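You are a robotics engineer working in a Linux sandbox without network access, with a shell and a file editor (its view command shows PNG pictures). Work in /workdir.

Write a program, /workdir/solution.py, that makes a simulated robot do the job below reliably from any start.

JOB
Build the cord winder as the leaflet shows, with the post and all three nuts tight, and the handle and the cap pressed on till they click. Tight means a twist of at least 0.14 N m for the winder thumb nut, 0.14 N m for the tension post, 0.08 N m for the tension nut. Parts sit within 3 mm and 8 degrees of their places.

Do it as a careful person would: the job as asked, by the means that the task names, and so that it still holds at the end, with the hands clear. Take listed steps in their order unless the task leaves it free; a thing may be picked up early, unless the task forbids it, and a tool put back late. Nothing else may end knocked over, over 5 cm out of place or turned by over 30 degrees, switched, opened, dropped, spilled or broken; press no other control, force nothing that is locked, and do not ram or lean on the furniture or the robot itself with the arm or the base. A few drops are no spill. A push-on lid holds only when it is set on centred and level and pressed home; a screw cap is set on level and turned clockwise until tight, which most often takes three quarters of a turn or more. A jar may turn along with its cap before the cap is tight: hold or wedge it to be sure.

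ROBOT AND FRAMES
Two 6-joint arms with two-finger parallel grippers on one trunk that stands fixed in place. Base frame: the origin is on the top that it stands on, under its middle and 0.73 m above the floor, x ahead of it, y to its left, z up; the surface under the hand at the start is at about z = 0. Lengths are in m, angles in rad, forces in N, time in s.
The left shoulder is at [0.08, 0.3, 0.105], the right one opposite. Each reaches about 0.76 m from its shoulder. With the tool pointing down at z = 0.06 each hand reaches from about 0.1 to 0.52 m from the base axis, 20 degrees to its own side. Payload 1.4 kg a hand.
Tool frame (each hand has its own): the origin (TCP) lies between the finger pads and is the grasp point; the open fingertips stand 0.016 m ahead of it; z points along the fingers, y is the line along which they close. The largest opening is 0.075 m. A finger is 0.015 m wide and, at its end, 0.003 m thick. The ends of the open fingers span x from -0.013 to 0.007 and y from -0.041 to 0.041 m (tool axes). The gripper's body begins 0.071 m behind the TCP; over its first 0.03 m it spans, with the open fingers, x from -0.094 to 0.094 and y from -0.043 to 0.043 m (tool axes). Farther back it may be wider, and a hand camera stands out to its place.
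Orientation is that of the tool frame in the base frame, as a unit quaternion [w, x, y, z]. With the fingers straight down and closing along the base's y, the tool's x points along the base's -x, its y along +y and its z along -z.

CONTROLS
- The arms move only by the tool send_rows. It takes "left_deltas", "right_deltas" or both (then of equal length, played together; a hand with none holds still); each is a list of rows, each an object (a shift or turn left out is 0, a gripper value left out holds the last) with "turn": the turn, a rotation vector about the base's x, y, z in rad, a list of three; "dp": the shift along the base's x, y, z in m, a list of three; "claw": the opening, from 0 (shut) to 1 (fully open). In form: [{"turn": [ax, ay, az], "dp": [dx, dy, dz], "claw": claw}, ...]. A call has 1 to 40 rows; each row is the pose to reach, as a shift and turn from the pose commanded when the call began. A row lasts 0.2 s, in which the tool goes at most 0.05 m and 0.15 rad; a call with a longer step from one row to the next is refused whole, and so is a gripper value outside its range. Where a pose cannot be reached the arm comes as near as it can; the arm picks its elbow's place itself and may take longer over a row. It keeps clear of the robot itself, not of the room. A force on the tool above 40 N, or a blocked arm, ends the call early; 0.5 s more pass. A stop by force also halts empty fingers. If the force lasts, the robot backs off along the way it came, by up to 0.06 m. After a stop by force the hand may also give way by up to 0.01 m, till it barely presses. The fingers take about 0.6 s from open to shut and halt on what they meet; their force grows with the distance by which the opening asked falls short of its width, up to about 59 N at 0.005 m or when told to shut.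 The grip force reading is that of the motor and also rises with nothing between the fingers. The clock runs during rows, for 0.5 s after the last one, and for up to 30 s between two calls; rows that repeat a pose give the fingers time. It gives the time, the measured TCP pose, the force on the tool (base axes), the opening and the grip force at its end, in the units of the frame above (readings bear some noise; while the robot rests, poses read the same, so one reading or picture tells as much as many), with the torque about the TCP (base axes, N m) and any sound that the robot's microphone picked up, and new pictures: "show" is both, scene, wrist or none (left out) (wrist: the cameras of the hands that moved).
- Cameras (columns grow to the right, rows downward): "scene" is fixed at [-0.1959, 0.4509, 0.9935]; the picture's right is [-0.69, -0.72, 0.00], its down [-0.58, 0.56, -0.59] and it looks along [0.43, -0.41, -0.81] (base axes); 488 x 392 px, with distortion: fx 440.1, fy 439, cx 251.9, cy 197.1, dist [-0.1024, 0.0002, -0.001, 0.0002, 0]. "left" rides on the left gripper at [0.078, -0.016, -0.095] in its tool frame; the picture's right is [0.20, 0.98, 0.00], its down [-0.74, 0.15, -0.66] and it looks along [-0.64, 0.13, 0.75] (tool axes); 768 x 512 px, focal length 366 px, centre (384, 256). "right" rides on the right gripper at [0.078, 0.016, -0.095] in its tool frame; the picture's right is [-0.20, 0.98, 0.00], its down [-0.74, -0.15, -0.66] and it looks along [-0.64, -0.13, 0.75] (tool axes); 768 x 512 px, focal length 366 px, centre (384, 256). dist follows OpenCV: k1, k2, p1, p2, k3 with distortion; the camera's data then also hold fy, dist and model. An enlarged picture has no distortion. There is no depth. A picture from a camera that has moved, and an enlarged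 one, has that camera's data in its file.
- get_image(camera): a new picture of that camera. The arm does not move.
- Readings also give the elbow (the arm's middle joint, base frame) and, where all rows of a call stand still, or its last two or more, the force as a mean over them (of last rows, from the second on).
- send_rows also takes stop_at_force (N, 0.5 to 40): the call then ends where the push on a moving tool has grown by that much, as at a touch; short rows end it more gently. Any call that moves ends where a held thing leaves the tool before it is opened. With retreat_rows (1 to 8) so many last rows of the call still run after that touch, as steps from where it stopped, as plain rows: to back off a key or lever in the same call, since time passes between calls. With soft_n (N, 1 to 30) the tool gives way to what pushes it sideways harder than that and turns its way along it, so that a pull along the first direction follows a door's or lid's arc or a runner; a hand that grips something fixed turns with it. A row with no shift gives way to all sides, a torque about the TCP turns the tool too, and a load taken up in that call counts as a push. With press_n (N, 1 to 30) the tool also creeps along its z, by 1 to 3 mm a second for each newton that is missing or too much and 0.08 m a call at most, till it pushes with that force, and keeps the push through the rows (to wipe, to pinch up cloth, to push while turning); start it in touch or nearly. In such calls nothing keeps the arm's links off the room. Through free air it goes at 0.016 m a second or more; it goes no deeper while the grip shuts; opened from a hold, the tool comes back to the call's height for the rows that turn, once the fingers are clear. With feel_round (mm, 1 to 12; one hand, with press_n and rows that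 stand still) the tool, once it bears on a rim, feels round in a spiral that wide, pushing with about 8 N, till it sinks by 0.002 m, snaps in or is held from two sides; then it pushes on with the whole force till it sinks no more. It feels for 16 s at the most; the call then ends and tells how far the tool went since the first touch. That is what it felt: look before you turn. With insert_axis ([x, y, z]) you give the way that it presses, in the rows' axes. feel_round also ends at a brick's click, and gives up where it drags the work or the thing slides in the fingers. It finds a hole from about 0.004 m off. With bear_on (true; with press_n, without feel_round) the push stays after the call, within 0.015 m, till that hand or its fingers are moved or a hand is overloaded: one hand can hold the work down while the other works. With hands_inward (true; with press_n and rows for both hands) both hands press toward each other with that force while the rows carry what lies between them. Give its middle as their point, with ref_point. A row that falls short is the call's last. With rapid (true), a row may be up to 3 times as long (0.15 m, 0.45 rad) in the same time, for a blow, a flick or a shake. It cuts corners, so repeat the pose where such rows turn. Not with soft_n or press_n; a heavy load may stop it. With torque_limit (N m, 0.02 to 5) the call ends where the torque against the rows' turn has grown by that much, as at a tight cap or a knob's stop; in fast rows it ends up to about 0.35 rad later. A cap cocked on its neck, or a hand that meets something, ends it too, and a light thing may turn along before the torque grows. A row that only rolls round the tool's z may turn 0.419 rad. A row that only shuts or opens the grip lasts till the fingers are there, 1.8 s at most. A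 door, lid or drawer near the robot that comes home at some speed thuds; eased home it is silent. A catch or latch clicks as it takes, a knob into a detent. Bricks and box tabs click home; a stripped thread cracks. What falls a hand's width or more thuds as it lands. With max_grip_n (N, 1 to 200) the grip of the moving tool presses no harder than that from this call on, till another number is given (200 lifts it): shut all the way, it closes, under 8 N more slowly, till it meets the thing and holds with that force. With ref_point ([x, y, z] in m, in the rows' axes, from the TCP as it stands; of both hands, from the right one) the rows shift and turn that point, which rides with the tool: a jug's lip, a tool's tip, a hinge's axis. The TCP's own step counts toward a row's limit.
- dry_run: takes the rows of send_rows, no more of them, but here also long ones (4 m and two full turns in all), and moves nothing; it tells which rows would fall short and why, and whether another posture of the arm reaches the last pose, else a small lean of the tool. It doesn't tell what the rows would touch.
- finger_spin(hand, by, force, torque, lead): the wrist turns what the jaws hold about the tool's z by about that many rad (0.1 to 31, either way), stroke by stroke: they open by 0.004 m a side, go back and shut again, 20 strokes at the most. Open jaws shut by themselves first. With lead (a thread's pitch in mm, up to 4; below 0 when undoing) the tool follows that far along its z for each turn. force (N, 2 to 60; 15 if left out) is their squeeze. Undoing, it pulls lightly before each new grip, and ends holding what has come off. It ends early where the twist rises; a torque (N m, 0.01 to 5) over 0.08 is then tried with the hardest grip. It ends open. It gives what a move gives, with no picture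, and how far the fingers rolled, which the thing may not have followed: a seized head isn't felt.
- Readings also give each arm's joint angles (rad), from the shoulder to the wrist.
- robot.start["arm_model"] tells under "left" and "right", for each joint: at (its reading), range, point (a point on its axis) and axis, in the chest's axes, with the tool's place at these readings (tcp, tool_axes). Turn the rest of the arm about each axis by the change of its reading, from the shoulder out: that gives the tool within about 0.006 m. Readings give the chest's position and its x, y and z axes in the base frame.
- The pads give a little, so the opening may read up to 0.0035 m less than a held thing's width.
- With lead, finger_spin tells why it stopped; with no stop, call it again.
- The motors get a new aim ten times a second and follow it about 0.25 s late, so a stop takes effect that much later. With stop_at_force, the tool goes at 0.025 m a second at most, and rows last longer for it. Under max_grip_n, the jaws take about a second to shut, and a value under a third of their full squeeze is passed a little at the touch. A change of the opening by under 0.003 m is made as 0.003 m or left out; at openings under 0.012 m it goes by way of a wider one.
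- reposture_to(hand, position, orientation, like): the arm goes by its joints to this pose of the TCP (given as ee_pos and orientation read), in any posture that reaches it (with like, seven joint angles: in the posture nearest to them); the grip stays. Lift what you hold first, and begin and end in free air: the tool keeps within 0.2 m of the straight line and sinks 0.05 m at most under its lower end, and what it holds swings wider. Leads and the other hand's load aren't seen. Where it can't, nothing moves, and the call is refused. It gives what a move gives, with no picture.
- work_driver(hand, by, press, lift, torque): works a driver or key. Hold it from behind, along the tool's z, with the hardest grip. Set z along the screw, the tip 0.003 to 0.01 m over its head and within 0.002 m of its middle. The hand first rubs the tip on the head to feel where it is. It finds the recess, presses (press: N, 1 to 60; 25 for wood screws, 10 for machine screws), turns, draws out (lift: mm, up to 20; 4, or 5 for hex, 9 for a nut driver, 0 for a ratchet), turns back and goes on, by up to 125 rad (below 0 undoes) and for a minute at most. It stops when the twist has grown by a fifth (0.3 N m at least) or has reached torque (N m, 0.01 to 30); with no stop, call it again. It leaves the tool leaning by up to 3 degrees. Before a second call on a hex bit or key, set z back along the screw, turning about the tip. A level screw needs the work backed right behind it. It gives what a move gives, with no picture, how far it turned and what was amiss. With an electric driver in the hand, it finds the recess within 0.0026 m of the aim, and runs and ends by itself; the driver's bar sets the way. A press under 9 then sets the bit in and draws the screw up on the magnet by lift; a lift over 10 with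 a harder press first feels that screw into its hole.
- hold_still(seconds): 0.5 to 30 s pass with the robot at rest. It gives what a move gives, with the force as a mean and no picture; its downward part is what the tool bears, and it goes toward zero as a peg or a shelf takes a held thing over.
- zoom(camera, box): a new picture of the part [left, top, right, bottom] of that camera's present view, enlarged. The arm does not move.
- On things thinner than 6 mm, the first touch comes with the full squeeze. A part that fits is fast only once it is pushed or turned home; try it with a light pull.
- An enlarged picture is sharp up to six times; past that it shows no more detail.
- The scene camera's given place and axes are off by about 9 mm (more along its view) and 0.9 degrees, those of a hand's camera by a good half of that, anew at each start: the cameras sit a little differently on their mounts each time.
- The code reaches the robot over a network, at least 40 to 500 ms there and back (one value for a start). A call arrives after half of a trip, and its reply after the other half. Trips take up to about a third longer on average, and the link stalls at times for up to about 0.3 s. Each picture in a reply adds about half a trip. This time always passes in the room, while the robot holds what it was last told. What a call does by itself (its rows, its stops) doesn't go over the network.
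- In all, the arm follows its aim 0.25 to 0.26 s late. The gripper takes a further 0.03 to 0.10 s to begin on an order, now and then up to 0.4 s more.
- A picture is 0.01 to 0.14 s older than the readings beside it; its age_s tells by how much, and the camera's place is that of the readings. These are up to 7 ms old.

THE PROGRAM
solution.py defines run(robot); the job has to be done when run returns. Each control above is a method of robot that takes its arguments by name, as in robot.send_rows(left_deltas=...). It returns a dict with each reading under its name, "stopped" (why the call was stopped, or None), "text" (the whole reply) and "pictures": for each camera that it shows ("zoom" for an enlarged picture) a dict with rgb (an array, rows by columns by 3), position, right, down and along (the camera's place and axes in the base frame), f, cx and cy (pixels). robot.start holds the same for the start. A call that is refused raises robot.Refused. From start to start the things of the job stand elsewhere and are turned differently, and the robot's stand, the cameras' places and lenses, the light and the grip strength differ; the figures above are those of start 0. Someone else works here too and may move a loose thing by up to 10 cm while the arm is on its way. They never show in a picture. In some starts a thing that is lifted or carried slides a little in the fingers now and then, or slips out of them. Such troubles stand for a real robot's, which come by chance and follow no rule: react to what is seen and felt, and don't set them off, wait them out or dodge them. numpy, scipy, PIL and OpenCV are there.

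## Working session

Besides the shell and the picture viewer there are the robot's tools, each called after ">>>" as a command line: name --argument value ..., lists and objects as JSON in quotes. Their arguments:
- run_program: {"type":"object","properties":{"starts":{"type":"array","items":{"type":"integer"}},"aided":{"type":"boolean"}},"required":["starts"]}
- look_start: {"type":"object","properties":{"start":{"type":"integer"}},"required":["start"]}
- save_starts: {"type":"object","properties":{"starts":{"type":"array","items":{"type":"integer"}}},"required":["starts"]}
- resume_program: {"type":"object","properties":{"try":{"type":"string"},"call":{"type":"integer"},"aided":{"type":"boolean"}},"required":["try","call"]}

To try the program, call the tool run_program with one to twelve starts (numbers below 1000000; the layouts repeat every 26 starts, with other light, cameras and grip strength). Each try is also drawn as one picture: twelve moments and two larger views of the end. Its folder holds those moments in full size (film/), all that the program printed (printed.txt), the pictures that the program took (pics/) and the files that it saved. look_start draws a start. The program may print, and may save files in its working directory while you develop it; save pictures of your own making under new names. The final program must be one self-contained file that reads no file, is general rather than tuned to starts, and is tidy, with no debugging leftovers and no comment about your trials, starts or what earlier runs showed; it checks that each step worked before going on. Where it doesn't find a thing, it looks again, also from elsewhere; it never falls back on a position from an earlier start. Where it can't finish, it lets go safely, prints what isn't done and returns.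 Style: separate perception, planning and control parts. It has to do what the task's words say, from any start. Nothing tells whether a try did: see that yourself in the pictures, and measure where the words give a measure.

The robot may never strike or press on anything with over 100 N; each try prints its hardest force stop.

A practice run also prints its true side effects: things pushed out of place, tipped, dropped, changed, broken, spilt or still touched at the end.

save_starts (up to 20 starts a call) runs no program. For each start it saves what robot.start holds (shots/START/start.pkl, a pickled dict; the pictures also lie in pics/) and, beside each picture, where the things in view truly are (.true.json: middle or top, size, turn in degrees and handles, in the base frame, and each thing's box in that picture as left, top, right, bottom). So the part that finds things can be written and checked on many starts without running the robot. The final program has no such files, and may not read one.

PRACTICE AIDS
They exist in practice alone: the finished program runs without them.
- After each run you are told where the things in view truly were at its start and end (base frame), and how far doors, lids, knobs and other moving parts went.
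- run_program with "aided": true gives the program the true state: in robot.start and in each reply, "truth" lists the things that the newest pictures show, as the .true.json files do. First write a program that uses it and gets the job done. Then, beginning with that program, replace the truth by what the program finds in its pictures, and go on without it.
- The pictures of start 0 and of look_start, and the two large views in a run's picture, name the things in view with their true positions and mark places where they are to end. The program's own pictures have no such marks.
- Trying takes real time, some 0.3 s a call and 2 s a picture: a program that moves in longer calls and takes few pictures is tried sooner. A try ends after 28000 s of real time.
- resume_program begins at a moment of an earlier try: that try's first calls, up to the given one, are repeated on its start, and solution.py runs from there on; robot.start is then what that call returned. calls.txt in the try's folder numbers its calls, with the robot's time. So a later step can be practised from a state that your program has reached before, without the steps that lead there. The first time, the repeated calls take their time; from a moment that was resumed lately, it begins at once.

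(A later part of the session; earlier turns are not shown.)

>>> run_program --starts '[220,231,218,225,216,212,221,232,190,226]' --aided true

```text
start 220: the program ran to its end; ended at 2329 s after 1163 calls; force stops 0; side effects: none; picture: runs/035_start220/film.png
truly, at the start (base frame, m): crank wheel middle [0.241, 0.193, 0.031], turned -24.0 degrees; idler gear middle [0.123, -0.126, 0.01], turned -49.0 degrees; reel pinion middle [0.376, -0.056, 0.035], turned 116.0 degrees; drive flange middle [0.449, -0.35, 0.006], turned 79.0 degrees; reel core middle [0.337, -0.312, 0.036], turned 142.0 degrees; top flange middle [0.266, -0.398, 0.009], turned -119.0 degrees; tension disc middle [0.304, -0.495, 0.02], turned -90.0 degrees; tension disc middle [0.304, -0.56, 0.023], turned -90.0 degrees; cord guide middle [0.42, -0.622, 0.041], turned -90.0 degrees; winder thumb nut middle [0.419, -0.657, 0.007], turned 141.0 degrees; idler cap middle [0.333, 0.204, 0.006], turned -75.0 degrees; crank handle middle [0.552, 0.065, 0.009], turned -2.0 degrees; winder thumb nut middle [0.195, -0.538, 0.007], turned -179.0 degrees; tension post middle [0.333, -0.708, 0.009], turned -39.0 degrees; tension nut middle [0.563, -0.547, 0.007], turned -165.0 degrees; winder parts board middle [0.345, -0.548, 0.013], turned -90.0 degrees
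truly, at the end (base frame, m): crank wheel middle [0.328, -0.165, 0.047], turned -82.0 degrees; idler gear middle [0.33, -0.236, 0.026], turned 36.0 degrees; drive flange middle [0.33, -0.276, 0.036], turned 71.0 degrees; reel core middle [0.33, -0.276, 0.058], turned -170.0 degrees; top flange middle [0.33, -0.276, 0.08], turned 149.0 degrees; tension disc middle [0.33, -0.338, 0.049], turned 103.0 degrees; tension disc middle [0.33, -0.338, 0.054], turned 121.0 degrees; tension spring middle [0.33, -0.338, 0.059], turned 0.0 degrees; cord guide middle [0.33, -0.382, 0.031], turned -90.0 degrees; winder thumb nut middle [0.33, -0.175, 0.062], turned -117.0 degrees; idler cap middle [0.33, -0.235, 0.042], turned 148.0 degrees; crank handle middle [0.323, -0.126, 0.072], turned 158.0 degrees; winder thumb nut middle [0.33, -0.276, 0.094], turned 116.0 degrees; tension post middle [0.33, -0.338, 0.041], turned -103.0 degrees; tension nut middle [0.33, -0.338, 0.073], turned 164.0 degrees; winder parts board middle [0.345, -0.547, 0.013], turned -90.0 degrees
The cord winder is built.
cpu 81 mem 226

start 231: the program ran to its end; ended at 2213 s after 1352 calls; force stops 0; side effects: none; picture: runs/035_start231/film.png
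truly, at the start (base frame, m): crank wheel middle [0.233, 0.147, 0.031], turned -179.0 degrees; idler gear middle [-0.001, 0.193, 0.01], turned 62.0 degrees; reel pinion middle [0.087, -0.096, 0.035], turned -92.0 degrees; drive flange middle [0.456, -0.078, 0.006], turned 129.0 degrees; reel core middle [0.24, -0.199, 0.022], turned 90.0 degrees; top flange middle [0.655, -0.434, 0.006], turned 105.0 degrees; tension disc middle [0.51, -0.258, 0.02], turned -45.0 degrees; tension disc middle [0.556, -0.304, 0.023], turned -45.0 degrees; tension spring middle [0.588, -0.392, 0.007], turned -125.0 degrees; cord guide middle [0.682, -0.267, 0.041], turned -45.0 degrees; winder thumb nut middle [0.393, -0.145, 0.021], turned 59.0 degrees; idler cap middle [0.314, 0.051, 0.006], turned -156.0 degrees; crank handle middle [0.102, -0.012, 0.009], turned 81.0 degrees; winder thumb nut middle [0.483, -0.136, 0.007], turned -56.0 degrees; tension post middle [0.576, -0.244, 0.021], turned -25.0 degrees; tension nut middle [0.711, -0.16, 0.007], turned -1.0 degrees
truly, at the end (base frame, m): crank wheel middle [0.276, -0.033, 0.047], turned 5.0 degrees; idler gear middle [0.329, -0.074, 0.026], turned 21.0 degrees; reel pinion middle [0.358, -0.103, 0.051], turned 155.0 degrees; drive flange middle [0.357, -0.103, 0.036], turned 95.0 degrees; reel core middle [0.357, -0.103, 0.058], turned 157.0 degrees; top flange middle [0.358, -0.103, 0.08], turned 149.0 degrees; tension disc middle [0.402, -0.147, 0.049], turned -16.0 degrees; tension disc middle [0.402, -0.147, 0.054], turned -16.0 degrees; tension spring middle [0.402, -0.148, 0.059], turned -76.0 degrees; cord guide middle [0.667, -0.157, 0.004], turned -111.0 degrees; winder thumb nut middle [0.358, -0.103, 0.094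], turned 57.0 degrees; idler cap middle [0.329, -0.075, 0.042], turned 22.0 degrees; crank handle middle [0.237, -0.036, 0.072], turned -52.0 degrees; winder thumb nut middle [0.286, -0.032, 0.062], turned 48.0 degrees; tension post middle [0.402, -0.147, 0.041], turned -117.0 degrees; tension nut middle [0.346, -0.275, 0.007], turned -46.0 degrees
Not done: cord guide, tension nut
cpu 119 mem 228

start 218: the program ran to its end; ended at 2912 s after 1365 calls; force stops 0; side effects: none; picture: runs/035_start218/film.png
truly, at the start (base frame, m): crank wheel middle [0.086, 0.109, 0.031], turned -11.0 degrees; idler gear middle [0.355, 0.036, 0.01], turned 64.0 degrees; reel pinion middle [-0.055, 0.158, 0.035], turned 80.0 degrees; drive flange middle [0.744, -0.226, 0.006], turned -50.0 degrees; reel core middle [0.484, -0.113, 0.022], turned 43.0 degrees; top flange middle [0.255, -0.189, 0.006], turned -12.0 degrees; tension disc middle [0.494, -0.276, 0.02], turned -45.0 degrees; tension disc middle [0.54, -0.322, 0.023], turned -45.0 degrees; tension spring middle [0.682, -0.209, 0.007], turned 5.0 degrees; cord guide middle [0.666, -0.284, 0.041], turned -45.0 degrees; winder thumb nut middle [0.383, -0.356, 0.007], turned -70.0 degrees; idler cap middle [0.094, -0.098, 0.006], turned -14.0 degrees; crank handle middle [0.175, -0.118, 0.009], turned 38.0 degrees; winder thumb nut middle [0.436, -0.091, 0.007], turned -124.0 degrees; tension post middle [0.451, -0.396, 0.009], turned -126.0 degrees; tension nut middle [0.509, -0.16, 0.007], turned -85.0 degrees
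truly, at the end (base frame, m): crank wheel middle [0.279, -0.025, 0.047], turned -43.0 degrees; idler gear middle [0.329, -0.074, 0.026], turned -108.0 degrees; reel pinion middle [0.357, -0.103, 0.051], turned 101.0 degrees; drive flange middle [0.358, -0.104, 0.036], turned -142.0 degrees; reel core middle [0.358, -0.104, 0.058], turned 61.0 degrees; top flange middle [0.358, -0.104, 0.08], turned 17.0 degrees; tension disc middle [0.402, -0.147, 0.049], turned -16.0 degrees; tension disc middle [0.402, -0.147, 0.054], turned 133.0 degrees; tension spring middle [0.402, -0.148, 0.059], turned -21.0 degrees; cord guide middle [0.433, -0.178, 0.031], turned -45.0 degrees; winder thumb nut middle [0.286, -0.032, 0.062], turned 154.0 degrees; idler cap middle [0.329, -0.075, 0.042], turned 110.0 degrees; crank handle middle [0.25, 0.002, 0.072], turned -178.0 degrees; winder thumb nut middle [0.358, -0.103, 0.094], turned 150.0 degrees; tension post middle [0.402, -0.147, 0.041], turned -82.0 degrees; tension nut middle [0.402, -0.147, 0.073], turned -64.0 degrees
The cord winder is built.
cpu 190 mem 220

start 225: the program ran to its end; ended at 3171 s after 1900 calls; force stops 7, the hardest at 50 N; side effects: none; picture: runs/035_start225/film.png
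truly, at the start (base frame, m): crank wheel middle [0.186, -0.134, 0.031], turned -96.0 degrees; idler gear middle [0.033, 0.126, 0.01], turned -82.0 degrees; reel pinion middle [0.106, -0.067, 0.035], turned 51.0 degrees; drive flange middle [0.697, -0.336, 0.006], turned -117.0 degrees; reel core middle [0.409, -0.175, 0.036], turned 157.0 degrees; top flange middle [0.693, -0.162, 0.006], turned -119.0 degrees; tension disc middle [0.494, -0.276, 0.02], turned -45.0 degrees; tension disc middle [0.54, -0.322, 0.023], turned -45.0 degrees; cord guide middle [0.666, -0.284, 0.041], turned -45.0 degrees; winder thumb nut middle [0.375, -0.262, 0.007], turned -14.0 degrees; crank handle middle [0.152, 0.158, 0.009], turned 48.0 degrees; winder thumb nut middle [0.524, -0.076, 0.007], turned -39.0 degrees; tension post middle [0.569, -0.426, 0.012], turned -68.0 degrees; tension nut middle [0.356, -0.315, 0.007], turned 22.0 degrees; winder parts board middle [0.56, -0.285, 0.013], turned -45.0 degrees; cord winder leaflet middle [0.534, 0.098, 0.133], turned -45.0 degrees
truly, at the end (base frame, m): crank wheel middle [0.279, -0.025, 0.047], turned -41.0 degrees; idler gear middle [0.329, -0.074, 0.026], turned -3.0 degrees; reel pinion middle [0.358, -0.103, 0.051], turned 78.0 degrees; drive flange middle [0.358, -0.103, 0.036], turned -103.0 degrees; reel core middle [0.358, -0.103, 0.058], turned 42.0 degrees; top flange middle [0.358, -0.103, 0.08], turned -110.0 degrees; tension disc middle [0.402, -0.147, 0.049], turned 132.0 degrees; tension disc middle [0.402, -0.147, 0.054], turned 133.0 degrees; tension spring middle [0.336, -0.106, 0.021], turned -99.0 degrees; cord guide middle [0.665, -0.284, 0.041], turned -45.0 degrees; winder thumb nut middle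 [0.358, -0.103, 0.094], turned 28.0 degrees; idler cap middle [0.329, -0.075, 0.042], turned 2.0 degrees; crank handle middle [0.249, 0.001, 0.072], turned 171.0 degrees; winder thumb nut middle [0.286, -0.032, 0.062], turned 0.0 degrees; tension post middle [0.402, -0.147, 0.041], turned -30.0 degrees; tension nut middle [0.356, -0.315, 0.007], turned 22.0 degrees
Traceback (most recent call last):
  File "/workdir/src/h_control.py", line 94, in command
    reply = self.robot.send_rows(**{self.side + "_deltas": deltas}, **options)
  File "/workdir/tools/dev.py", line 20, in call
    if s._n>1900 or time.time()-s._t>8000: raise RuntimeError("dev cap")
                                           ^^^^^^^^^^^^^^^^^^^^^^^^^^^^^
RuntimeError: dev cap
cpu 148 mem 240

start 216: the program ran to its end; ended at 2147 s after 1036 calls; force stops 0; side effects: none; picture: runs/035_start216/film.png
truly, at the start (base frame, m): crank wheel middle [0.196, 0.145, 0.031], turned -91.0 degrees; idler gear middle [0.443, 0.298, 0.01], turned 120.0 degrees; reel pinion middle [0.442, 0.171, 0.035], turned -73.0 degrees; drive flange middle [0.238, -0.147, 0.017], turned 169.0 degrees; reel core middle [0.367, 0.213, 0.036], turned 112.0 degrees; top flange middle [0.448, 0.093, 0.006], turned 120.0 degrees; tension disc middle [0.321, -0.116, 0.02], turned -99.0 degrees; cord guide middle [0.415, -0.26, 0.041], turned -99.0 degrees; winder thumb nut middle [0.154, -0.161, 0.007], turned 40.0 degrees; idler cap middle [0.152, 0.236, 0.006], turned -44.0 degrees; crank handle middle [0.358, 0.427, 0.009], turned -55.0 degrees; winder thumb nut middle [0.387, -0.312, 0.01], turned 165.0 degrees; tension post middle [0.434, -0.306, 0.009], turned -107.0 degrees; tension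 nut middle [0.112, 0.118, 0.007], turned -38.0 degrees; winder parts board middle [0.353, -0.174, 0.013], turned -99.0 degrees; cord cone middle [0.64, -0.295, 0.083], turned -90.0 degrees
truly, at the end (base frame, m): crank wheel middle [0.329, 0.235, 0.047], turned -83.0 degrees; idler gear middle [0.33, 0.165, 0.026], turned -71.0 degrees; drive flange middle [0.329, 0.125, 0.036], turned -140.0 degrees; reel core middle [0.329, 0.125, 0.058], turned 52.0 degrees; top flange middle [0.33, 0.125, 0.08], turned 116.0 degrees; tension disc middle [0.33, 0.062, 0.049], turned -89.0 degrees; tension disc middle [0.33, 0.062, 0.054], turned 74.0 degrees; tension spring middle [0.331, 0.062, 0.059], turned 44.0 degrees; cord guide middle [0.33, 0.018, 0.031], turned -90.0 degrees; winder thumb nut middle [0.33, 0.225, 0.062], turned -113.0 degrees; crank handle middle [0.323, 0.274, 0.072], turned -112.0 degrees; winder thumb nut middle [0.33, 0.124, 0.094], turned 79.0 degrees; tension post middle [0.33, 0.062, 0.041], turned -144.0 degrees; tension nut middle [0.33, 0.062, 0.073], turned -165.0 degrees; winder parts board middle [0.353, -0.174, 0.013], turned -99.0 degrees; cord winder leaflet middle [0.61, 0.132, 0.133], turned -88.0 degrees
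The cord winder is built.
cpu 88 mem 225

start 212: the program ran to its end; ended at 2318 s after 1311 calls; force stops 0; side effects: none; picture: runs/035_start212/film.png
truly, at the start (base frame, m): crank wheel middle [0.252, 0.383, 0.031], turned 65.0 degrees; idler gear middle [0.439, 0.475, 0.01], turned 138.0 degrees; reel pinion middle [0.137, 0.162, 0.035], turned -167.0 degrees; drive flange middle [0.25, 0.145, 0.021], turned 152.0 degrees; reel core middle [0.128, 0.082, 0.022], turned 178.0 degrees; top flange middle [0.257, -0.285, 0.006], turned 102.0 degrees; tension disc middle [0.254, -0.095, 0.02], turned -90.0 degrees; tension disc middle [0.254, -0.16, 0.023], turned -90.0 degrees; tension spring middle [0.424, -0.102, 0.007], turned 77.0 degrees; cord guide middle [0.37, -0.222, 0.041], turned -90.0 degrees; winder thumb nut middle [0.409, -0.021, 0.007], turned -179.0 degrees; idler cap middle [0.194, 0.22, 0.006], turned 131.0 degrees; crank handle middle [0.346, 0.441, 0.009], turned -169.0 degrees; winder thumb nut middle [0.111, -0.004, 0.007], turned -37.0 degrees; tension post middle [0.124, -0.228, 0.009], turned -87.0 degrees; tension nut middle [0.121, -0.179, 0.007], turned 168.0 degrees
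truly, at the end (base frame, m): crank wheel middle [0.281, 0.235, 0.047], turned -93.0 degrees; idler gear middle [0.28, 0.165, 0.026], turned -80.0 degrees; drive flange middle [0.279, 0.125, 0.036], turned -150.0 degrees; reel core middle [0.279, 0.125, 0.058], turned 142.0 degrees; top flange middle [0.28, 0.125, 0.08], turned -46.0 degrees; tension disc middle [0.28, 0.062, 0.049], turned 75.0 degrees; tension disc middle [0.28, 0.062, 0.054], turned -48.0 degrees; tension spring middle [0.281, 0.062, 0.059], turned 121.0 degrees; cord guide middle [0.28, 0.018, 0.031], turned -90.0 degrees; winder thumb nut middle [0.28, 0.225, 0.062], turned -146.0 degrees; crank handle middle [0.282, 0.275, 0.072], turned -119.0 degrees; winder thumb nut middle [0.28, 0.124, 0.094], turned -19.0 degrees; tension post middle [0.28, 0.062, 0.041], turned 156.0 degrees; tension nut middle [0.28, 0.062, 0.073], turned -13.0 degrees; winder parts board middle [0.295, -0.148, 0.013], turned -90.0 degrees; cord winder leaflet middle [0.545, 0.158, 0.133], turned -87.0 degrees
The cord winder is built.
cpu 82 mem 236

start 221: the program ran to its end; ended at 2126 s after 1066 calls; force stops 0; side effects: none; picture: runs/035_start221/film.png
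truly, at the start (base frame, m): crank wheel middle [0.188, 0.115, 0.031], turned 51.0 degrees; idler gear middle [0.128, -0.136, 0.01], turned -137.0 degrees; reel pinion middle [0.33, 0.062, 0.035], turned 156.0 degrees; drive flange middle [0.278, -0.216, 0.006], turned -156.0 degrees; reel core middle [0.565, -0.296, 0.034], turned 131.0 degrees; top flange middle [0.756, -0.272, 0.006], turned 130.0 degrees; tension disc middle [0.422, -0.334, 0.02], turned -41.0 degrees; tension disc middle [0.471, -0.377, 0.023], turned -41.0 degrees; tension spring middle [0.733, -0.349, 0.007], turned 148.0 degrees; cord guide middle [0.594, -0.331, 0.041], turned -41.0 degrees; winder thumb nut middle [0.585, -0.43, 0.007], turned 99.0 degrees; crank handle middle [-0.001, 0.107, 0.009], turned -99.0 degrees; tension post middle [0.375, -0.176, 0.023], turned -112.0 degrees; tension nut middle [0.531, -0.143, 0.007], turned -9.0 degrees; winder parts board middle [0.489, -0.338, 0.013], turned -41.0 degrees; cord winder leaflet middle [0.505, 0.149, 0.133], turned -44.0 degrees
truly, at the end (base frame, m): crank wheel middle [0.278, -0.025, 0.047], turned -40.0 degrees; idler gear middle [0.329, -0.075, 0.026], turned -114.0 degrees; reel pinion middle [0.358, -0.103, 0.051], turned 146.0 degrees; drive flange middle [0.358, -0.102, 0.036], turned 145.0 degrees; reel core middle [0.358, -0.103, 0.058], turned 176.0 degrees; top flange middle [0.358, -0.103, 0.08], turned 151.0 degrees; tension disc middle [0.401, -0.147, 0.049], turned 149.0 degrees; tension disc middle [0.401, -0.147, 0.054], turned -1.0 degrees; tension spring middle [0.402, -0.146, 0.059], turned -174.0 degrees; cord guide middle [0.433, -0.178, 0.031], turned -45.0 degrees; winder thumb nut middle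 [0.286, -0.032, 0.062], turned -169.0 degrees; idler cap middle [0.329, -0.075, 0.042], turned -26.0 degrees; crank handle middle [0.248, 0.0, 0.072], turned 177.0 degrees; winder thumb nut middle [0.358, -0.103, 0.094], turned 103.0 degrees; tension post middle [0.402, -0.147, 0.041], turned -17.0 degrees; tension nut middle [0.402, -0.147, 0.073], turned -175.0 degrees
The cord winder is built.
cpu 92 mem 220

start 232: the program ran to its end; ended at 2224 s after 1103 calls; force stops 0; side effects: none; picture: runs/035_start232/film.png
truly, at the start (base frame, m): crank wheel middle [0.122, 0.119, 0.031], turned 163.0 degrees; idler gear middle [-0.032, 0.121, 0.01], turned -20.0 degrees; reel pinion middle [0.175, 0.002, 0.035], turned 66.0 degrees; drive flange middle [0.293, -0.146, 0.006], turned -31.0 degrees; reel core middle [0.371, -0.011, 0.022], turned 132.0 degrees; top flange middle [0.463, -0.064, 0.006], turned -166.0 degrees; tension disc middle [0.541, -0.302, 0.02], turned -37.0 degrees; tension disc middle [0.593, -0.341, 0.023], turned -37.0 degrees; tension spring middle [0.508, -0.183, 0.007], turned -178.0 degrees; cord guide middle [0.712, -0.286, 0.041], turned -37.0 degrees; idler cap middle [0.044, -0.142, 0.006], turned -113.0 degrees; crank handle middle [0.243, 0.085, 0.009], turned -95.0 degrees; winder thumb nut middle [0.477, -0.429, 0.007], turned 93.0 degrees; tension post middle [0.423, -0.177, 0.023], turned 51.0 degrees; tension nut middle [0.527, -0.122, 0.007], turned -57.0 degrees; winder parts board middle [0.608, -0.301, 0.013], turned -37.0 degrees
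truly, at the end (base frame, m): crank wheel middle [0.279, -0.025, 0.047], turned -43.0 degrees; idler gear middle [0.329, -0.074, 0.026], turned 125.0 degrees; reel pinion middle [0.357, -0.103, 0.051], turned 74.0 degrees; drive flange middle [0.357, -0.103, 0.036], turned -106.0 degrees; reel core middle [0.357, -0.103, 0.058], turned 138.0 degrees; top flange middle [0.357, -0.103, 0.08], turned -169.0 degrees; tension disc middle [0.401, -0.147, 0.049], turned 140.0 degrees; tension disc middle [0.402, -0.147, 0.054], turned 10.0 degrees; tension spring middle [0.402, -0.146, 0.059], turned -180.0 degrees; cord guide middle [0.432, -0.178, 0.031], turned -45.0 degrees; winder thumb nut middle [0.358, -0.103, 0.094], turned 124.0 degrees; idler cap middle [0.329, -0.075, 0.042], turned -7.0 degrees; crank handle middle [0.25, 0.002, 0.072], turned 56.0 degrees; winder thumb nut middle [0.286, -0.032, 0.062], turned -51.0 degrees; tension post middle [0.402, -0.147, 0.041], turned 61.0 degrees; tension nut middle [0.402, -0.147, 0.073], turned 77.0 degrees
The cord winder is built.
cpu 104 mem 225

start 190: the program ran to its end; ended at 2198 s after 1059 calls; force stops 0; side effects: none; picture: runs/035_start190/film.png
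truly, at the start (base frame, m): crank wheel middle [0.196, 0.145, 0.031], turned -91.0 degrees; idler gear middle [0.443, 0.298, 0.01], turned 120.0 degrees; reel pinion middle [0.442, 0.171, 0.035], turned -73.0 degrees; drive flange middle [0.238, -0.147, 0.017], turned 169.0 degrees; reel core middle [0.367, 0.213, 0.036], turned 112.0 degrees; top flange middle [0.448, 0.093, 0.006], turned 120.0 degrees; tension disc middle [0.321, -0.116, 0.02], turned -99.0 degrees; tension disc middle [0.31, -0.18, 0.023], turned -99.0 degrees; cord guide middle [0.415, -0.26, 0.041], turned -99.0 degrees; winder thumb nut middle [0.154, -0.161, 0.007], turned 40.0 degrees; idler cap middle [0.152, 0.236, 0.006], turned -44.0 degrees; crank handle middle [0.358, 0.427, 0.009], turned -55.0 degrees; winder thumb nut middle [0.387, -0.312, 0.01], turned 165.0 degrees; tension post middle [0.434, -0.306, 0.009], turned -107.0 degrees; tension nut middle [0.112, 0.118, 0.007], turned -38.0 degrees; winder parts board middle [0.353, -0.174, 0.013], turned -99.0 degrees
truly, at the end (base frame, m): crank wheel middle [0.33, 0.235, 0.047], turned -88.0 degrees; idler gear middle [0.33, 0.164, 0.026], turned -81.0 degrees; drive flange middle [0.33, 0.124, 0.036], turned -154.0 degrees; top flange middle [0.33, 0.125, 0.08], turned 124.0 degrees; tension disc middle [0.33, 0.062, 0.049], turned -86.0 degrees; tension disc middle [0.33, 0.062, 0.054], turned 65.0 degrees; tension spring middle [0.331, 0.062, 0.059], turned 41.0 degrees; cord guide middle [0.33, 0.018, 0.031], turned -90.0 degrees; winder thumb nut middle [0.33, 0.225, 0.062], turned -108.0 degrees; idler cap middle [0.33, 0.165, 0.042], turned 15.0 degrees; crank handle middle [0.329, 0.275, 0.072], turned -118.0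 degrees; winder thumb nut middle [0.33, 0.124, 0.094], turned 74.0 degrees; tension post middle [0.33, 0.062, 0.041], turned -142.0 degrees; tension nut middle [0.33, 0.062, 0.073], turned -169.0 degrees; winder parts board middle [0.352, -0.174, 0.013], turned -99.0 degrees; cord winder leaflet middle [0.61, 0.132, 0.133], turned -88.0 degrees
The cord winder is built.
cpu 84 mem 225

start 226: the program ran to its end; ended at 2049 s after 1035 calls; force stops 0; side effects: none; picture: runs/035_start226/film.png
truly, at the start (base frame, m): crank wheel middle [0.353, 0.522, 0.031], turned 169.0 degrees; idler gear middle [0.167, 0.072, 0.01], turned -21.0 degrees; reel pinion middle [0.251, 0.303, 0.035], turned 67.0 degrees; drive flange middle [0.446, 0.003, 0.006], turned -141.0 degrees; reel core middle [0.43, -0.163, 0.034], turned -173.0 degrees; top flange middle [0.3, -0.344, 0.006], turned 42.0 degrees; tension disc middle [0.276, -0.094, 0.02], turned -90.0 degrees; tension disc middle [0.277, -0.159, 0.023], turned -90.0 degrees; cord guide middle [0.393, -0.22, 0.041], turned -90.0 degrees; winder thumb nut middle [0.467, 0.166, 0.007], turned -123.0 degrees; crank handle middle [0.432, 0.277, 0.009], turned -42.0 degrees; winder thumb nut middle [0.163, 0.155, 0.007], turned 175.0 degrees; tension post middle [0.175, -0.191, 0.009], turned -167.0 degrees; tension nut middle [0.453, -0.296, 0.007], turned -53.0 degrees; winder parts board middle [0.318, -0.146, 0.013], turned -90.0 degrees; cord cone middle [0.64, -0.295, 0.083], turned -90.0 degrees
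truly, at the end (base frame, m): crank wheel middle [0.329, 0.235, 0.047], turned -84.0 degrees; idler gear middle [0.33, 0.164, 0.026], turned -140.0 degrees; drive flange middle [0.331, 0.124, 0.036], turned 97.0 degrees; reel core middle [0.33, 0.124, 0.058], turned -138.0 degrees; top flange middle [0.331, 0.124, 0.08], turned 43.0 degrees; tension disc middle [0.33, 0.062, 0.049], turned 91.0 degrees; tension disc middle [0.33, 0.062, 0.054], turned 68.0 degrees; tension spring middle [0.33, 0.062, 0.059], turned 135.0 degrees; cord guide middle [0.33, 0.018, 0.031], turned -90.0 degrees; winder thumb nut middle [0.33, 0.225, 0.062], turned 33.0 degrees; idler cap middle [0.33, 0.165, 0.042], turned 161.0 degrees; crank handle middle [0.325, 0.274, 0.072], turned 117.0 degrees; winder thumb nut middle [0.33, 0.124, 0.094], turned 148.0 degrees; tension post middle [0.33, 0.062, 0.041], turned 115.0 degrees; tension nut middle [0.33, 0.062, 0.073], turned -9.0 degrees; winder parts board middle [0.316, -0.145, 0.013], turned -90.0 degrees
The cord winder is built.
cpu 73 mem 224
```

```bash
cd /workdir; grep -E "PRINT|weeded" runs/035_start231/log.txt | cut -c1-150 | head -40; echo; grep -E "PRINT|weeded" runs/035_start225/log.txt | cut -c1-150 | head -60
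```

```text
 617 PRINT Trying again, as the right arm was stopped: stopped in row 7 (right hand): the held thing left the tool; the commanded pose is now the meas
1075 PRINT Trying again, as the cord guide does not go on
1249 PRINT Trying again, as the cord guide cannot be brought the right way up
1258 PRINT Trying again, as the cord guide cannot be taken as it lies
1264 PRINT Trying again, as the cord guide cannot be taken as it lies
1270 PRINT Trying again, as the cord guide cannot be taken as it lies
1276 PRINT Trying again, as the cord guide cannot be taken as it lies
1282 PRINT Trying again, as the cord guide cannot be taken as it lies
1288 PRINT Trying again, as the cord guide cannot be taken as it lies
1294 PRINT Trying again, as the cord guide cannot be taken as it lies
1300 PRINT Trying again, as the cord guide cannot be taken as it lies
1306 PRINT Trying again, as the cord guide cannot be taken as it lies
1312 PRINT Trying again, as the cord guide cannot be taken as it lies
1318 PRINT Trying again, as the cord guide cannot be taken as it lies
1324 PRINT Trying again, as the cord guide cannot be taken as it lies
1330 PRINT Trying again, as the cord guide cannot be taken as it lies
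1336 PRINT Trying again, as the cord guide cannot be taken as it lies
1342 PRINT Trying again, as the cord guide cannot be taken as it lies
1348 PRINT Trying again, as the cord guide cannot be taken as it lies
1352 PRINT Not done: cord guide, tension nut

 131 PRINT Trying again, as the left arm was stopped: stopped in row 6 (left hand): the force on the tool passed its limit at 40 N (the readings are f
 162 PRINT Trying again, as the left arm was stopped: stopped in row 5 (left hand): the held thing left the tool; the commanded pose is now the measur
 187 PRINT Trying again, as the left arm was stopped: stopped in row 9 (left hand): the held thing left the tool; the commanded pose is now the measur
 212 PRINT Trying again, as the left arm was stopped: stopped in row 5 (left hand): the held thing left the tool; the commanded pose is now the measur
 237 PRINT Trying again, as the left arm was stopped: stopped in row 9 (left hand): the force on the tool passed its limit at 44 N (the readings are f
 239 PRINT Trying again, as the left arm was stopped: stopped in row 6 (left hand): the force on the tool passed its limit at 40 N (the readings are f
 241 PRINT Trying again, as the left arm was stopped: stopped in row 7 (left hand): the force on the tool passed its limit at 40 N (the readings are f
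 243 PRINT Trying again, as the left arm was stopped: stopped in row 7 (left hand): the force on the tool passed its limit at 40 N (the readings are f
 297 PRINT Trying again, as the left arm was stopped: stopped in row 8 (left hand): the force on the tool passed its limit at 48 N (the readings are f
 299 PRINT Trying again, as the left arm was stopped: stopped in row 5 (left hand): the held thing left the tool; the commanded pose is now the measur
 323 PRINT Trying again, as the left arm was stopped: stopped in row 6 (left hand): the held thing left the tool; the commanded pose is now the measur
 348 PRINT Trying again, as the left arm was stopped: stopped in row 5 (left hand): the held thing left the tool; the commanded pose is now the measur
 373 PRINT Trying again, as the left arm was stopped: stopped in row 5 (left hand): the held thing left the tool; the commanded pose is now the measur
 399 PRINT Trying again, as the left arm was stopped: stopped in row 6 (left hand): the held thing left the tool; the commanded pose is now the measur
 423 PRINT Trying again, as the left arm was stopped: stopped in row 8 (left hand): the force on the tool passed its limit at 50 N (the readings are f
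 425 PRINT Trying again, as the left arm was stopped: stopped in row 6 (left hand): the held thing left the tool; the commanded pose is now the measur
 484 PRINT Trying again, as the idler gear does not go down
 543 PRINT Trying again, as the idler gear does not go down
 605 PRINT Trying again, as the idler gear does not go down
 671 PRINT Trying again, as the idler gear does not go down
 727 PRINT Trying again, as the idler gear does not go down
 788 PRINT Trying again, as the idler gear does not go down
 861 PRINT Trying again, as the idler gear does not go down
 922 PRINT Trying again, as the idler gear does not go down
 975 PRINT Trying again, as the idler gear does not go down
1029 PRINT Trying again, as the idler gear does not go down
1085 PRINT Trying again, as the idler gear does not go down
1147 PRINT Trying again, as the idler gear does not go down
```

```bash
cd /workdir; cat src/k_job.py
```

```text
# ======================================================================================
# The job
# ======================================================================================

class Step:
    """One part of the leaflet and its place on the plate, or on the crank wheel where x is None (lengths in mm).

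    gates: the heights over its place at which it has to find a way in.
    tooth: the turn in degrees by which to feel for teeth at the last gate.
    keyed: it has to line up with the pinion's flats.
    twist: the torque in N m that makes it tight. snaps: it is pressed on till it clicks.
    end: the height over its place to which the hand leads it before it is fastened or let go."""

    def __init__(self, name, kind, x, z, gates, tooth=0, keyed=False, twist=0.0, snaps=False, flipped=False, end=-3):
        self.name, self.kind, self.on_crank, self.keyed, self.twist, self.snaps = name, kind, x is None, keyed, twist, snaps
        self.place = pose(np.array([PIN_X if x is None else x, 0, z]) * MM) @ (kind.flip if flipped else np.eye(4))
        self.gates, self.tooth, self.fastens, self.end = np.array(gates) * MM, tooth * DEG, bool(twist or snaps), end * MM


STEPS = [Step("reel pinion", PINION, REEL_X, 16, [80.4, 71.5]),
         Step("idler gear", IDLER, IDLER_X, 16, [26.4, 19.5, 9.4], tooth=4),
         Step("crank wheel", CRANK, CRANK_X, 16, [48, 39.5, 9.4], tooth=3),
         Step("crank handle", HANDLE, None, 38, [24], snaps=True, end=5),
         Step("idler cap", CAP, IDLER_X, 36.8, [6.2], snaps=True),
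         Step("thumb nut on the crank wheel", THUMB_NUT, CRANK_X, 55, [9.8], twist=0.14, end=2),
         Step("drive flange", DRIVE_FLANGE, REEL_X, 29.5, [66.9, 56.5], keyed=True, end=7),
         Step("reel core", CORE, REEL_X, 35.3, [61.1, 5.6]),
         Step("top flange", TOP_FLANGE, REEL_X, 73, [23.4, 13, 5.7]),
         Step("thumb nut on the reel", THUMB_NUT, REEL_X, 87, [10.2], twist=0.14, end=2),
         Step("tension post", POST, POST_X, 5.9, [8.4], twist=0.14, end=1),
         Step("lower tension disc", DISC, POST_X, 46.7, [25.6], end=1.5),
         Step("upper tension disc", DISC, POST_X, 51.4, [24.6], flipped=True, end=1.5),
         Step("tension spring", SPRING, POST_X, 52.4, [23.6], end=1),
         Step("cord guide", GUIDE, SLOT_X, 2, [12]),
         Step("tension nut", TENSION_NUT, POST_X, 66, [11.1], twist=0.08, end=3)]


class Handling:
    """Finds loose parts and gets them into a hand in the right way."""

    def __init__(self, rig, survey):
        self.rig, self.room, self.survey = rig, rig.room, survey
        self.misses, self.efforts, self.failures = [], collections.Counter(), collections.Counter()

    def rooms(self, part):
        return {arm.model: self.rig.room_of(arm).without(part) for arm in self.rig.arms.values()}

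    def leeway(self, part):
        """The room that the fingers need beside a part; it grows while attempts to take or slide the part fail."""
        return 1.5 * MM * min(self.failures[part], 3)

    def takings(self, part, awkward=False):
        grasps = grasps_of(part, ground_of(part, self.room.things), awkward)
        found = [taking for arm, room in self.rooms(part).items() for taking in takings_of(arm, room, part, grasps, self.leeway(part))]
        for missed in (hand for hand in self.misses if np.linalg.norm(hand[:3, 3] - part.middle) < part.mesh.size + 15 * MM):
            for taking in found:
                taking.cost += 4 * np.exp(5 * (np.trace(missed[:3, :3].T @ (part.pose @ taking.grasp.hand)[:3, :3]) - 3))
        return sorted(found, key=lambda taking: taking.cost)

    def take(self, part, taking):
        """Take a part; a way of taking it that fails is avoided afterwards."""
        self.misses.append(part.pose @ taking.grasp.hand)
        self.failures[part] += 1
        hold = Hold.take(self.rig, part, taking)
        self.misses.pop()
        self.failures[part] = self.efforts[part] = 0
        return hold

    def spots(self, part):
        ground = np.argwhere(grown(self.survey.tabletop, -12)) * SEARCH_GRID.pitch + SEARCH_GRID.corner
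        return free_spots(self.room.without(part), ground, list(self.rooms(part)), part)

    def find(self, kind, upright=1.0):
        """A loose part of a kind, freshly looked at; one with its z as upright as given is preferred."""
        for _ in range(5):
            if kind in self.survey.missing() and (kind is DISC or not self.survey.loose(kind)):
                self.survey.search([kind], self.survey.last_known.get(kind))
            parts = self.survey.loose(kind)
            if not parts:
                break
            part = min(parts, key=lambda part: -part.pose[2, 2] * upright)
            self.efforts[part] += 1
            if self.efforts[part] == 5:
                self.survey.question(part)
            elif self.survey.inspect(part):
                return part
        raise Trouble(f"the {kind.name} cannot be found")

    def plan(self, part, goal_for):
        """The first taking on a part's way to a goal, or None, and the layover to which it leads, if any."""
        for awkward in (False, True):
            taking, layover = plan_fetching(self.rooms(part), part, self.takings(part, awkward), goal_for, self.spots(part))
            if taking:
                return taking, layover
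        return None, None

    def fetch(self, step, goal_for):
        """Take the step's part so that it can be brought to its goal, first turning it or making room if need be."""
        for _ in range(8):
            part = self.find(step.kind, step.place[2, 2])
            if self.failures[part] > 3 and self.failures.pop(part) and self.shove(part, False):
                continue
            taking, layover = self.plan(part, goal_for)
            DEV.say(' plan %.1f' % DEV.cost, taking and (taking.arm.side, round(taking.grasp.lean / DEG)), 'layover' if layover else '')  #DEV
            if taking is None:
                self.make_room(part, goal_for)
                continue
            hold = self.take(part, taking)
            if layover is None:
                return hold
            hold.set_down(layover.goal_for(hold.grasp))
        raise Trouble(f"the {step.kind.name} cannot be brought the right way up")

    def make_room(self, part, goal_for):
        """Make a part easier to take, by moving a neighbour aside or by sliding the part itself."""
        neighbours = sorted((other for other in self.survey.loose() if other is not part and other.kind is not DISC),
                            key=lambda other: np.linalg.norm(other.middle - part.middle) - other.mesh.size)[:4]
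        if self.clear_for(lambda: self.plan(part, goal_for)[0], neighbours):
            return
        for suffices in (True, False):
            if self.shove(part, suffices) or self.clear_for(functools.partial(self.plan_shove, part, suffices), neighbours):
                return
        if not self.failures.pop(part, 0):
            raise Trouble(f"the {part.kind.name} cannot be taken as it lies")

    def clear_for(self, planner, neighbours):
        """Move one of some parts aside if the planner then finds a plan. Tells whether one was moved."""
        things = self.room.things
        for group in [[other] for other in neighbours] + [neighbours]:
            self.room.things = [thing for thing in things if thing not in group]
            helps = planner()
            self.room.things = things
            if helps and (any(self.set_aside(other) for other in group) or any(self.shove(other, False) for other in group)):
                return True
        return False

    def set_aside(self, part):
        """Move a part to a roomy place. Tells whether that could be done, or the part has gone by itself."""
        if not self.survey.inspect(part):
            return True
        layover = Layover(part, self.spots(part))
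        for awkward in (False, True):
            taking = plan_transfer(self.rooms(part), self.takings(part, awkward), layover.goal_for)[1]
            if taking:
                DEV.say(' aside', part.kind.name, taking.arm.side, round(taking.grasp.lean / DEG))  #DEV
                hold = self.take(part, taking)
                hold.set_down(layover.goal_for(hold.grasp))
                return True
        return False

    def plan_shove(self, part, suffices):
        """The taking behind a part and a way to a handier place, or None; suffices: it can be taken there."""
        rooms, ground, leeway = self.rooms(part), ground_of(part, self.room.things), self.leeway(part)
        if holders_near(self.room.things, part.kind, part.middle, 7 * MM):
            return None
        grasps, broad = grasps_of(part, ground), part.kind.radius > 25 * MM and abs(part.pose[2, 2]) > 0.8
        for way, on_top in itertools.product(ways_to_ease(self.room.without(part), list(rooms), part), (False, True)[:1 + broad]):
            moved = Thing(part.mesh, shifted(part.pose, way), part.kind)
            if suffices and sum(len(takings_of(arm, room, moved, grasps, leeway)) for arm, room in rooms.items()) < 3:
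                continue
            shoves = [shove_along(arm, Room([*room.things, part]), part, ground, way, on_top, leeway) for arm, room in rooms.items()]
            if any(shoves) and self.survey.tabletop[SEARCH_GRID.index(moved.middle)]:
                return min(filter(None, shoves), key=lambda taking: taking.cost), way
        return None

    def shove(self, part, suffices):
        """Slide a part to a handier place. Tells whether there was a way to."""
        plan = self.plan_shove(part, suffices)
        if plan:
            DEV.say(' shove', part.kind.name, plan[0].arm.side, plan[1] * 1e3, 180 - tilt_of(part.pose @ plan[0].grasp.hand) / DEG)  #DEV
            self.failures[part] += 1
            Hold.shove(self.rig, part, *plan)
            self.failures[part] -= 1
        return plan is not None

    def put_away(self, hold):
        """Leave a held part at a roomy place or where it was taken; if that keeps failing, under the hand."""
        self.failures[hold.part] += 1
        if self.failures[hold.part] > 3:
            hold.lower()
            return
        lying = Thing(hold.part.mesh, hold.kind.flip, hold.kind)
        goal = Layover(lying, self.spots(hold.part)).goal_for(hold.grasp)
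        hold.set_down(Goal(np.concatenate([goal.poses, hold.origin[None]]), np.r_[goal.costs, 20], goal.lift))


class Job:
    """Builds the winder step by step."""

    def __init__(self, robot):
        self.rig = Rig(robot)
        self.room, self.survey, self.handling = self.rig.room, None, None
        self.placed, self.fastened, self.done = {}, set(), []
        self.key_offsets = itertools.cycle(np.array([0, 30, 10, 40, -10, 20]) * DEG)

    def take_stock(self):
        """Find everything."""
        if self.survey is None:
            self.survey = Survey(self.rig, *self.rig.get_bearings())
            self.handling = Handling(self.rig, self.survey)
            for board in self.room.of_shape(BOARD):
                self.rig.calibrate(self.rig.nearest(board.middle), BOARD, 4)
        self.survey.search(KIT)
        self.room.put(LOW_THINGS)
        DEV.surveyed(self)  #DEV
        return True

    def persist(self, action, tries):
        """Repeat an action till it tells that it is done, recovering from troubles. Tells whether it came to that."""
        for _ in range(tries):
            try:
                self.recover()
                if action():
                    return True
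            except (Trouble, *DEGENERATE) as trouble:
                isinstance(trouble, Trouble) or DEV.say('PRINT CRASH ' + traceback.format_exc())  #DEV
                print("Trying again, as", trouble)
                self.rig.troubled = True
        return False

    def recover(self):
        """After a trouble, get the working hand empty and clear, and each arm's command known."""
        hold, arm = self.rig.hold, self.rig.working
        if hold and hold.part in self.survey.mounted:
            hold.let_go(30 * MM)
        elif hold and hold.is_held():
            hold.arm.withdraw(20 * MM)
            self.handling.put_away(hold)
        elif hold:
            hold.part.pose, self.rig.hold = hold.pose, None
            self.survey.forget(hold.part)
        if self.rig.troubled and arm:
            arm.relax()
            arm.set_gap(min(arm.gap + 8 * MM * (arm.gap < self.rig.NARROW or arm.squeezing), FULL_OPENING))
            with contextlib.suppress(Trouble):
                arm.withdraw(30 * MM)
        self.rig.troubled = False
        for arm in self.rig.arms.values():
            if arm.adrift:
                self.rig.use(arm)
                self.rig.park(arm)

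    def clear_plate(self):
        """Move one loose part off the plate. Tells whether none is left that could be moved."""
        self.survey.track_down()
        plate = Room(self.room.of_shape(PLATE))
        for part in self.survey.loose():
            over = apply(part.pose, part.kind.skin[:, :3]) * [1, 1, 0] + 5 * MM * EZ
            if plate.gaps(over, 0.0, 10 * MM).min() < -4 * MM and self.handling.set_aside(part):
                return False
        return True

    def build(self):
        for step in STEPS:
            DEV.step(self, step)  #DEV
            self.persist(self.clear_plate, 8)
            if not self.persist(functools.partial(self.advance, step), 18):
                return
            self.done.append(step)
            self.survey.weed_out([step.kind])

    def rest(self):
        if self.rig.working:
            self.rig.park(self.rig.working)
        return True

    def finish(self):
        """Let go, park the arms and tell what is not done."""
        self.persist(self.rest, 7)
        left = [step.name for step in STEPS if step not in self.done]
        print("Not done: " + ", ".join(left) if left else "The cord winder is built.")

    def built_in(self, kind):
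        return next(part for part in self.placed.values() if part.kind is kind)

    def seat_of(self, step):
        return (self.built_in(CRANK).pose if step.on_crank else self.rig.calibration.plate) @ step.place

    def goal_of(self, step, grasp):
        """The ways to put a step's part, so held, in place; one to be pressed or screwed is best held from above."""
        kind = step.kind
        turns = np.pi + np.arange(-75, 76, 7.5) * DEG if kind is CRANK else np.array([0, np.pi]) if kind is GUIDE else full_circle(24)
        costs = 3 * np.abs(turns - np.pi) * (kind is CRANK) + 2.0 * (step.fastens and grasp.lean > 10 * DEG)
        seat = self.seat_of(step) @ (kind.flip if kind.reversible and grasp.lean > 90 * DEG else np.eye(4))
        return Goal(spun(seat, turns), costs if grasp.width > Grasp.THIN else np.inf, step.gates[0] + 10 * MM)

    def mount(self, step, part):
        """Take a part to be on the step's spindle. Gives the part."""
        self.placed[step] = part
        self.survey.mounted.add(part)
        self.fastened.discard(step)
        return part

    def advance(self, step):
        """Bring a step's part one stage on: onto its spindle, down to its seat, or fast. Tells whether it is done."""
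        if step not in self.placed and self.survey.lost_near(step.kind, self.seat_of(step)[:3, 3]):
            self.room.things.append(self.mount(step, Thing(step.kind.mesh, self.seat_of(step), step.kind)))
        height = self.check(step) if step in self.placed else None
        if height is not None and height < 2.5 * MM and (step in self.fastened or not step.fastens):
            return True
        hold, seat = self.put_on(step) if height is None else self.retake(step, height)
        for gate in step.gates[1:]:
            if height is None or gate < height + 3 * MM:
                seat = hold.lead_through(seat, gate, step.tooth * (gate == step.gates[-1]))
            if seat is None:
                raise Trouble(f"the {step.name} does not go down")
        if step.keyed:
            flats = azimuth(self.built_in(PINION).pose[:3, 0]) + next(self.key_offsets)
            hold.line_up(shifted(seat, step.end * EZ), flats, step.kind.period)
            DEV.keyed(hold, flats)  #DEV
        elif height is not None or step.gates[-1] - 7 * MM > step.end:
            hold.glide(shifted(seat, step.end * EZ), 5 * MM)
        left = hold.pose
        if step.fastens and hold.grasp.lean < 12 * DEG:
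            if hold.press_home() if step.snaps else Screwing(hold, seat, step.twist).run():
                self.fastened.add(step)
            left = seat
        hold.let_go(max(30 * MM, step.gates[0] - 12 * MM), left)
        return False

    def sight_seat(self, step, arm, view, load=()):
        """The motion that takes a step's seat from where it is thought to be to where a view shows it."""
        shift, before = self.rig.misplacement(view, load), self.seat_of(step)
        if step.on_crank or step.keyed and load:
            wheel = self.built_in(CRANK if step.on_crank else PINION)
            picture = arm.enlarged(view, wheel.middle, wheel.mesh.size + 10 * MM)
            fit = fit_seated(view, picture, wheel.kind, shift @ wheel.pose, [*self.room.without(wheel).things, *load])
            DEV.say('  wheel', fit.support, fit.visible, difference(view.camera @ fit.pose, shift @ wheel.pose) * DEV.U6)  #DEV
            if fit.support > 0.35:
                seen = view.camera @ fit.pose
                wheel.pose = upright(*wheel.pose[:3, 3], azimuth((inv(shift) @ seen)[:3, 0]))
                if step.on_crank:
                    return shifted(shift, (apply(seen, step.place[:3, 3]) - apply(shift, before[:3, 3])) * [1, 1, 0])
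        return shift

    def put_on(self, step):
        """Fetch the step's part and lead it past its first gate. Gives the hold and the seat as the hand finds it."""
        hold = self.handling.fetch(step, functools.partial(self.goal_of, step))
        self.rig.listen()
        for _ in range(4):
            goal = self.goal_of(step, hold.grasp)
            turn = inv(self.seat_of(step)) @ hold.carry_over(goal)
            view, planned = hold.look(), self.seat_of(step) @ turn
            seat = self.sight_seat(step, hold.arm, view, [Thing(hold.part.mesh, hold.pose, hold.kind)]) @ planned
            DEV.hover(hold, seat, planned)  #DEV
            if np.linalg.norm(difference(hold.pose, seat)[3:] * [1, 1, 0.4 * bool(step.kind.sides)]) > 8 * DEG:
                continue
            if step.kind is POST:
                hold.gauge(view, shifted(seat, (PLATE_TOP * MM - step.place[2, 3]) * EZ + 9 * MM * self.rig.calibration.plate[:3, 0]))
            found = hold.lead_through(seat, step.gates[0])
            if found is not None and not (step.kind.tips and hold.has_tipped()):
                self.mount(step, hold.part)
                return hold, found
            hold.arm.withdraw(goal.lift - hold.height_over(seat))
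        raise Trouble(f"the {step.name} does not go on")

    def retake(self, step, height):
        """Grip a part that is on its spindle at a height over its seat; a part to be fastened is gripped from above."""
        part = self.placed[step]
        ground = part.kind.bottom(part.pose) - 5 * MM * (part.kind is DISC)
        grasps = [grasp for grasp in grasps_of(part, ground) if grasp.lean < 10 * DEG or not step.fastens]
        takings = [taking for arm, room in self.handling.rooms(part).items() for taking in takings_of(arm, room, part, grasps)]
        if not takings:
            raise Trouble(f"the {step.name} cannot be gripped where it is")
        taking = min(takings, key=lambda taking: taking.cost + 3 * taking.grasp.lean + strains_at([taking.arm], part.middle[None]).item())
        arm = self.rig.arms[taking.arm.side]
        part.pose = self.sight_seat(step, arm, Hold.hover(self.rig, arm, part, taking)) @ part.pose
        Hold.come_down(arm, part, taking.grasp)
        return Hold.close(self.rig, arm, part, taking.grasp), shifted(part.pose, -height * EZ)

    def check(self, step):
        """How high over its seat a placed part is seen to be; None if it is not there after all."""
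        part, avoid, best = self.placed[step], [], None
        rises = np.unique(np.round(np.r_[0, 4 * MM, 8 * MM, step.gates[1:], step.gates[0] - 4 * MM], 3))
        for attempt in range(3):
            arm = self.rig.working
            near = arm and not attempt and np.linalg.norm(arm.hand[:3, 3] - part.middle) < 0.13
            arm, view = (arm, self.rig.look(arm)) if near else self.rig.look_at(part.middle, part.mesh.size, avoid)
            avoid.append(unit(view.camera[:3, 3] - part.middle))
            seat = self.seat_of(step)
            seat = turned(seat, (azimuth(part.pose[:3, 0]) - azimuth(seat[:3, 0])) * EZ)
            shown = self.sight_seat(step, arm, view) @ seat
            picture = arm.enlarged(view, part.middle, part.mesh.size + 12 * MM + 0.5 * rises[-1])
            others = self.room.without(part).things
            fit = fit_seated(view, picture, step.kind, shown, others, rises)
            seen = Thing(part.mesh, view.camera @ fit.pose, part.kind)
            miss = difference(seen.pose, shown)
            DEV.checked(view, step, fit, miss, shown)  #DEV
            if fit.visible > 0.25 and np.linalg.norm(miss[:2]) < 3.5 * MM and Scan(view).has_colour(seen, others):
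                best = max(best or (0,), (fit.support, miss[2], miss[5]))
                if fit.support > 0.4 and miss[2] < 2.5 * MM or fit.support > 0.5 and step.fastens and step not in self.fastened:
                    break
        if best is None or best[0] < 0.3:
            self.survey.forget(self.placed.pop(step))
            return None
        _, height, turn = best
        seat = self.seat_of(step)
        seat = turned(seat, (azimuth(part.pose[:3, 0]) - azimuth(seat[:3, 0]) + turn * (not step.keyed)) * EZ)
        part.pose = shifted(seat, height * (height > 2.5 * MM) * EZ)
        return height


def run(robot):
    job = Job(robot)
    DEV.job = job  #DEV
    if job.persist(job.take_stock, 5):
        job.build()
    job.finish()
```

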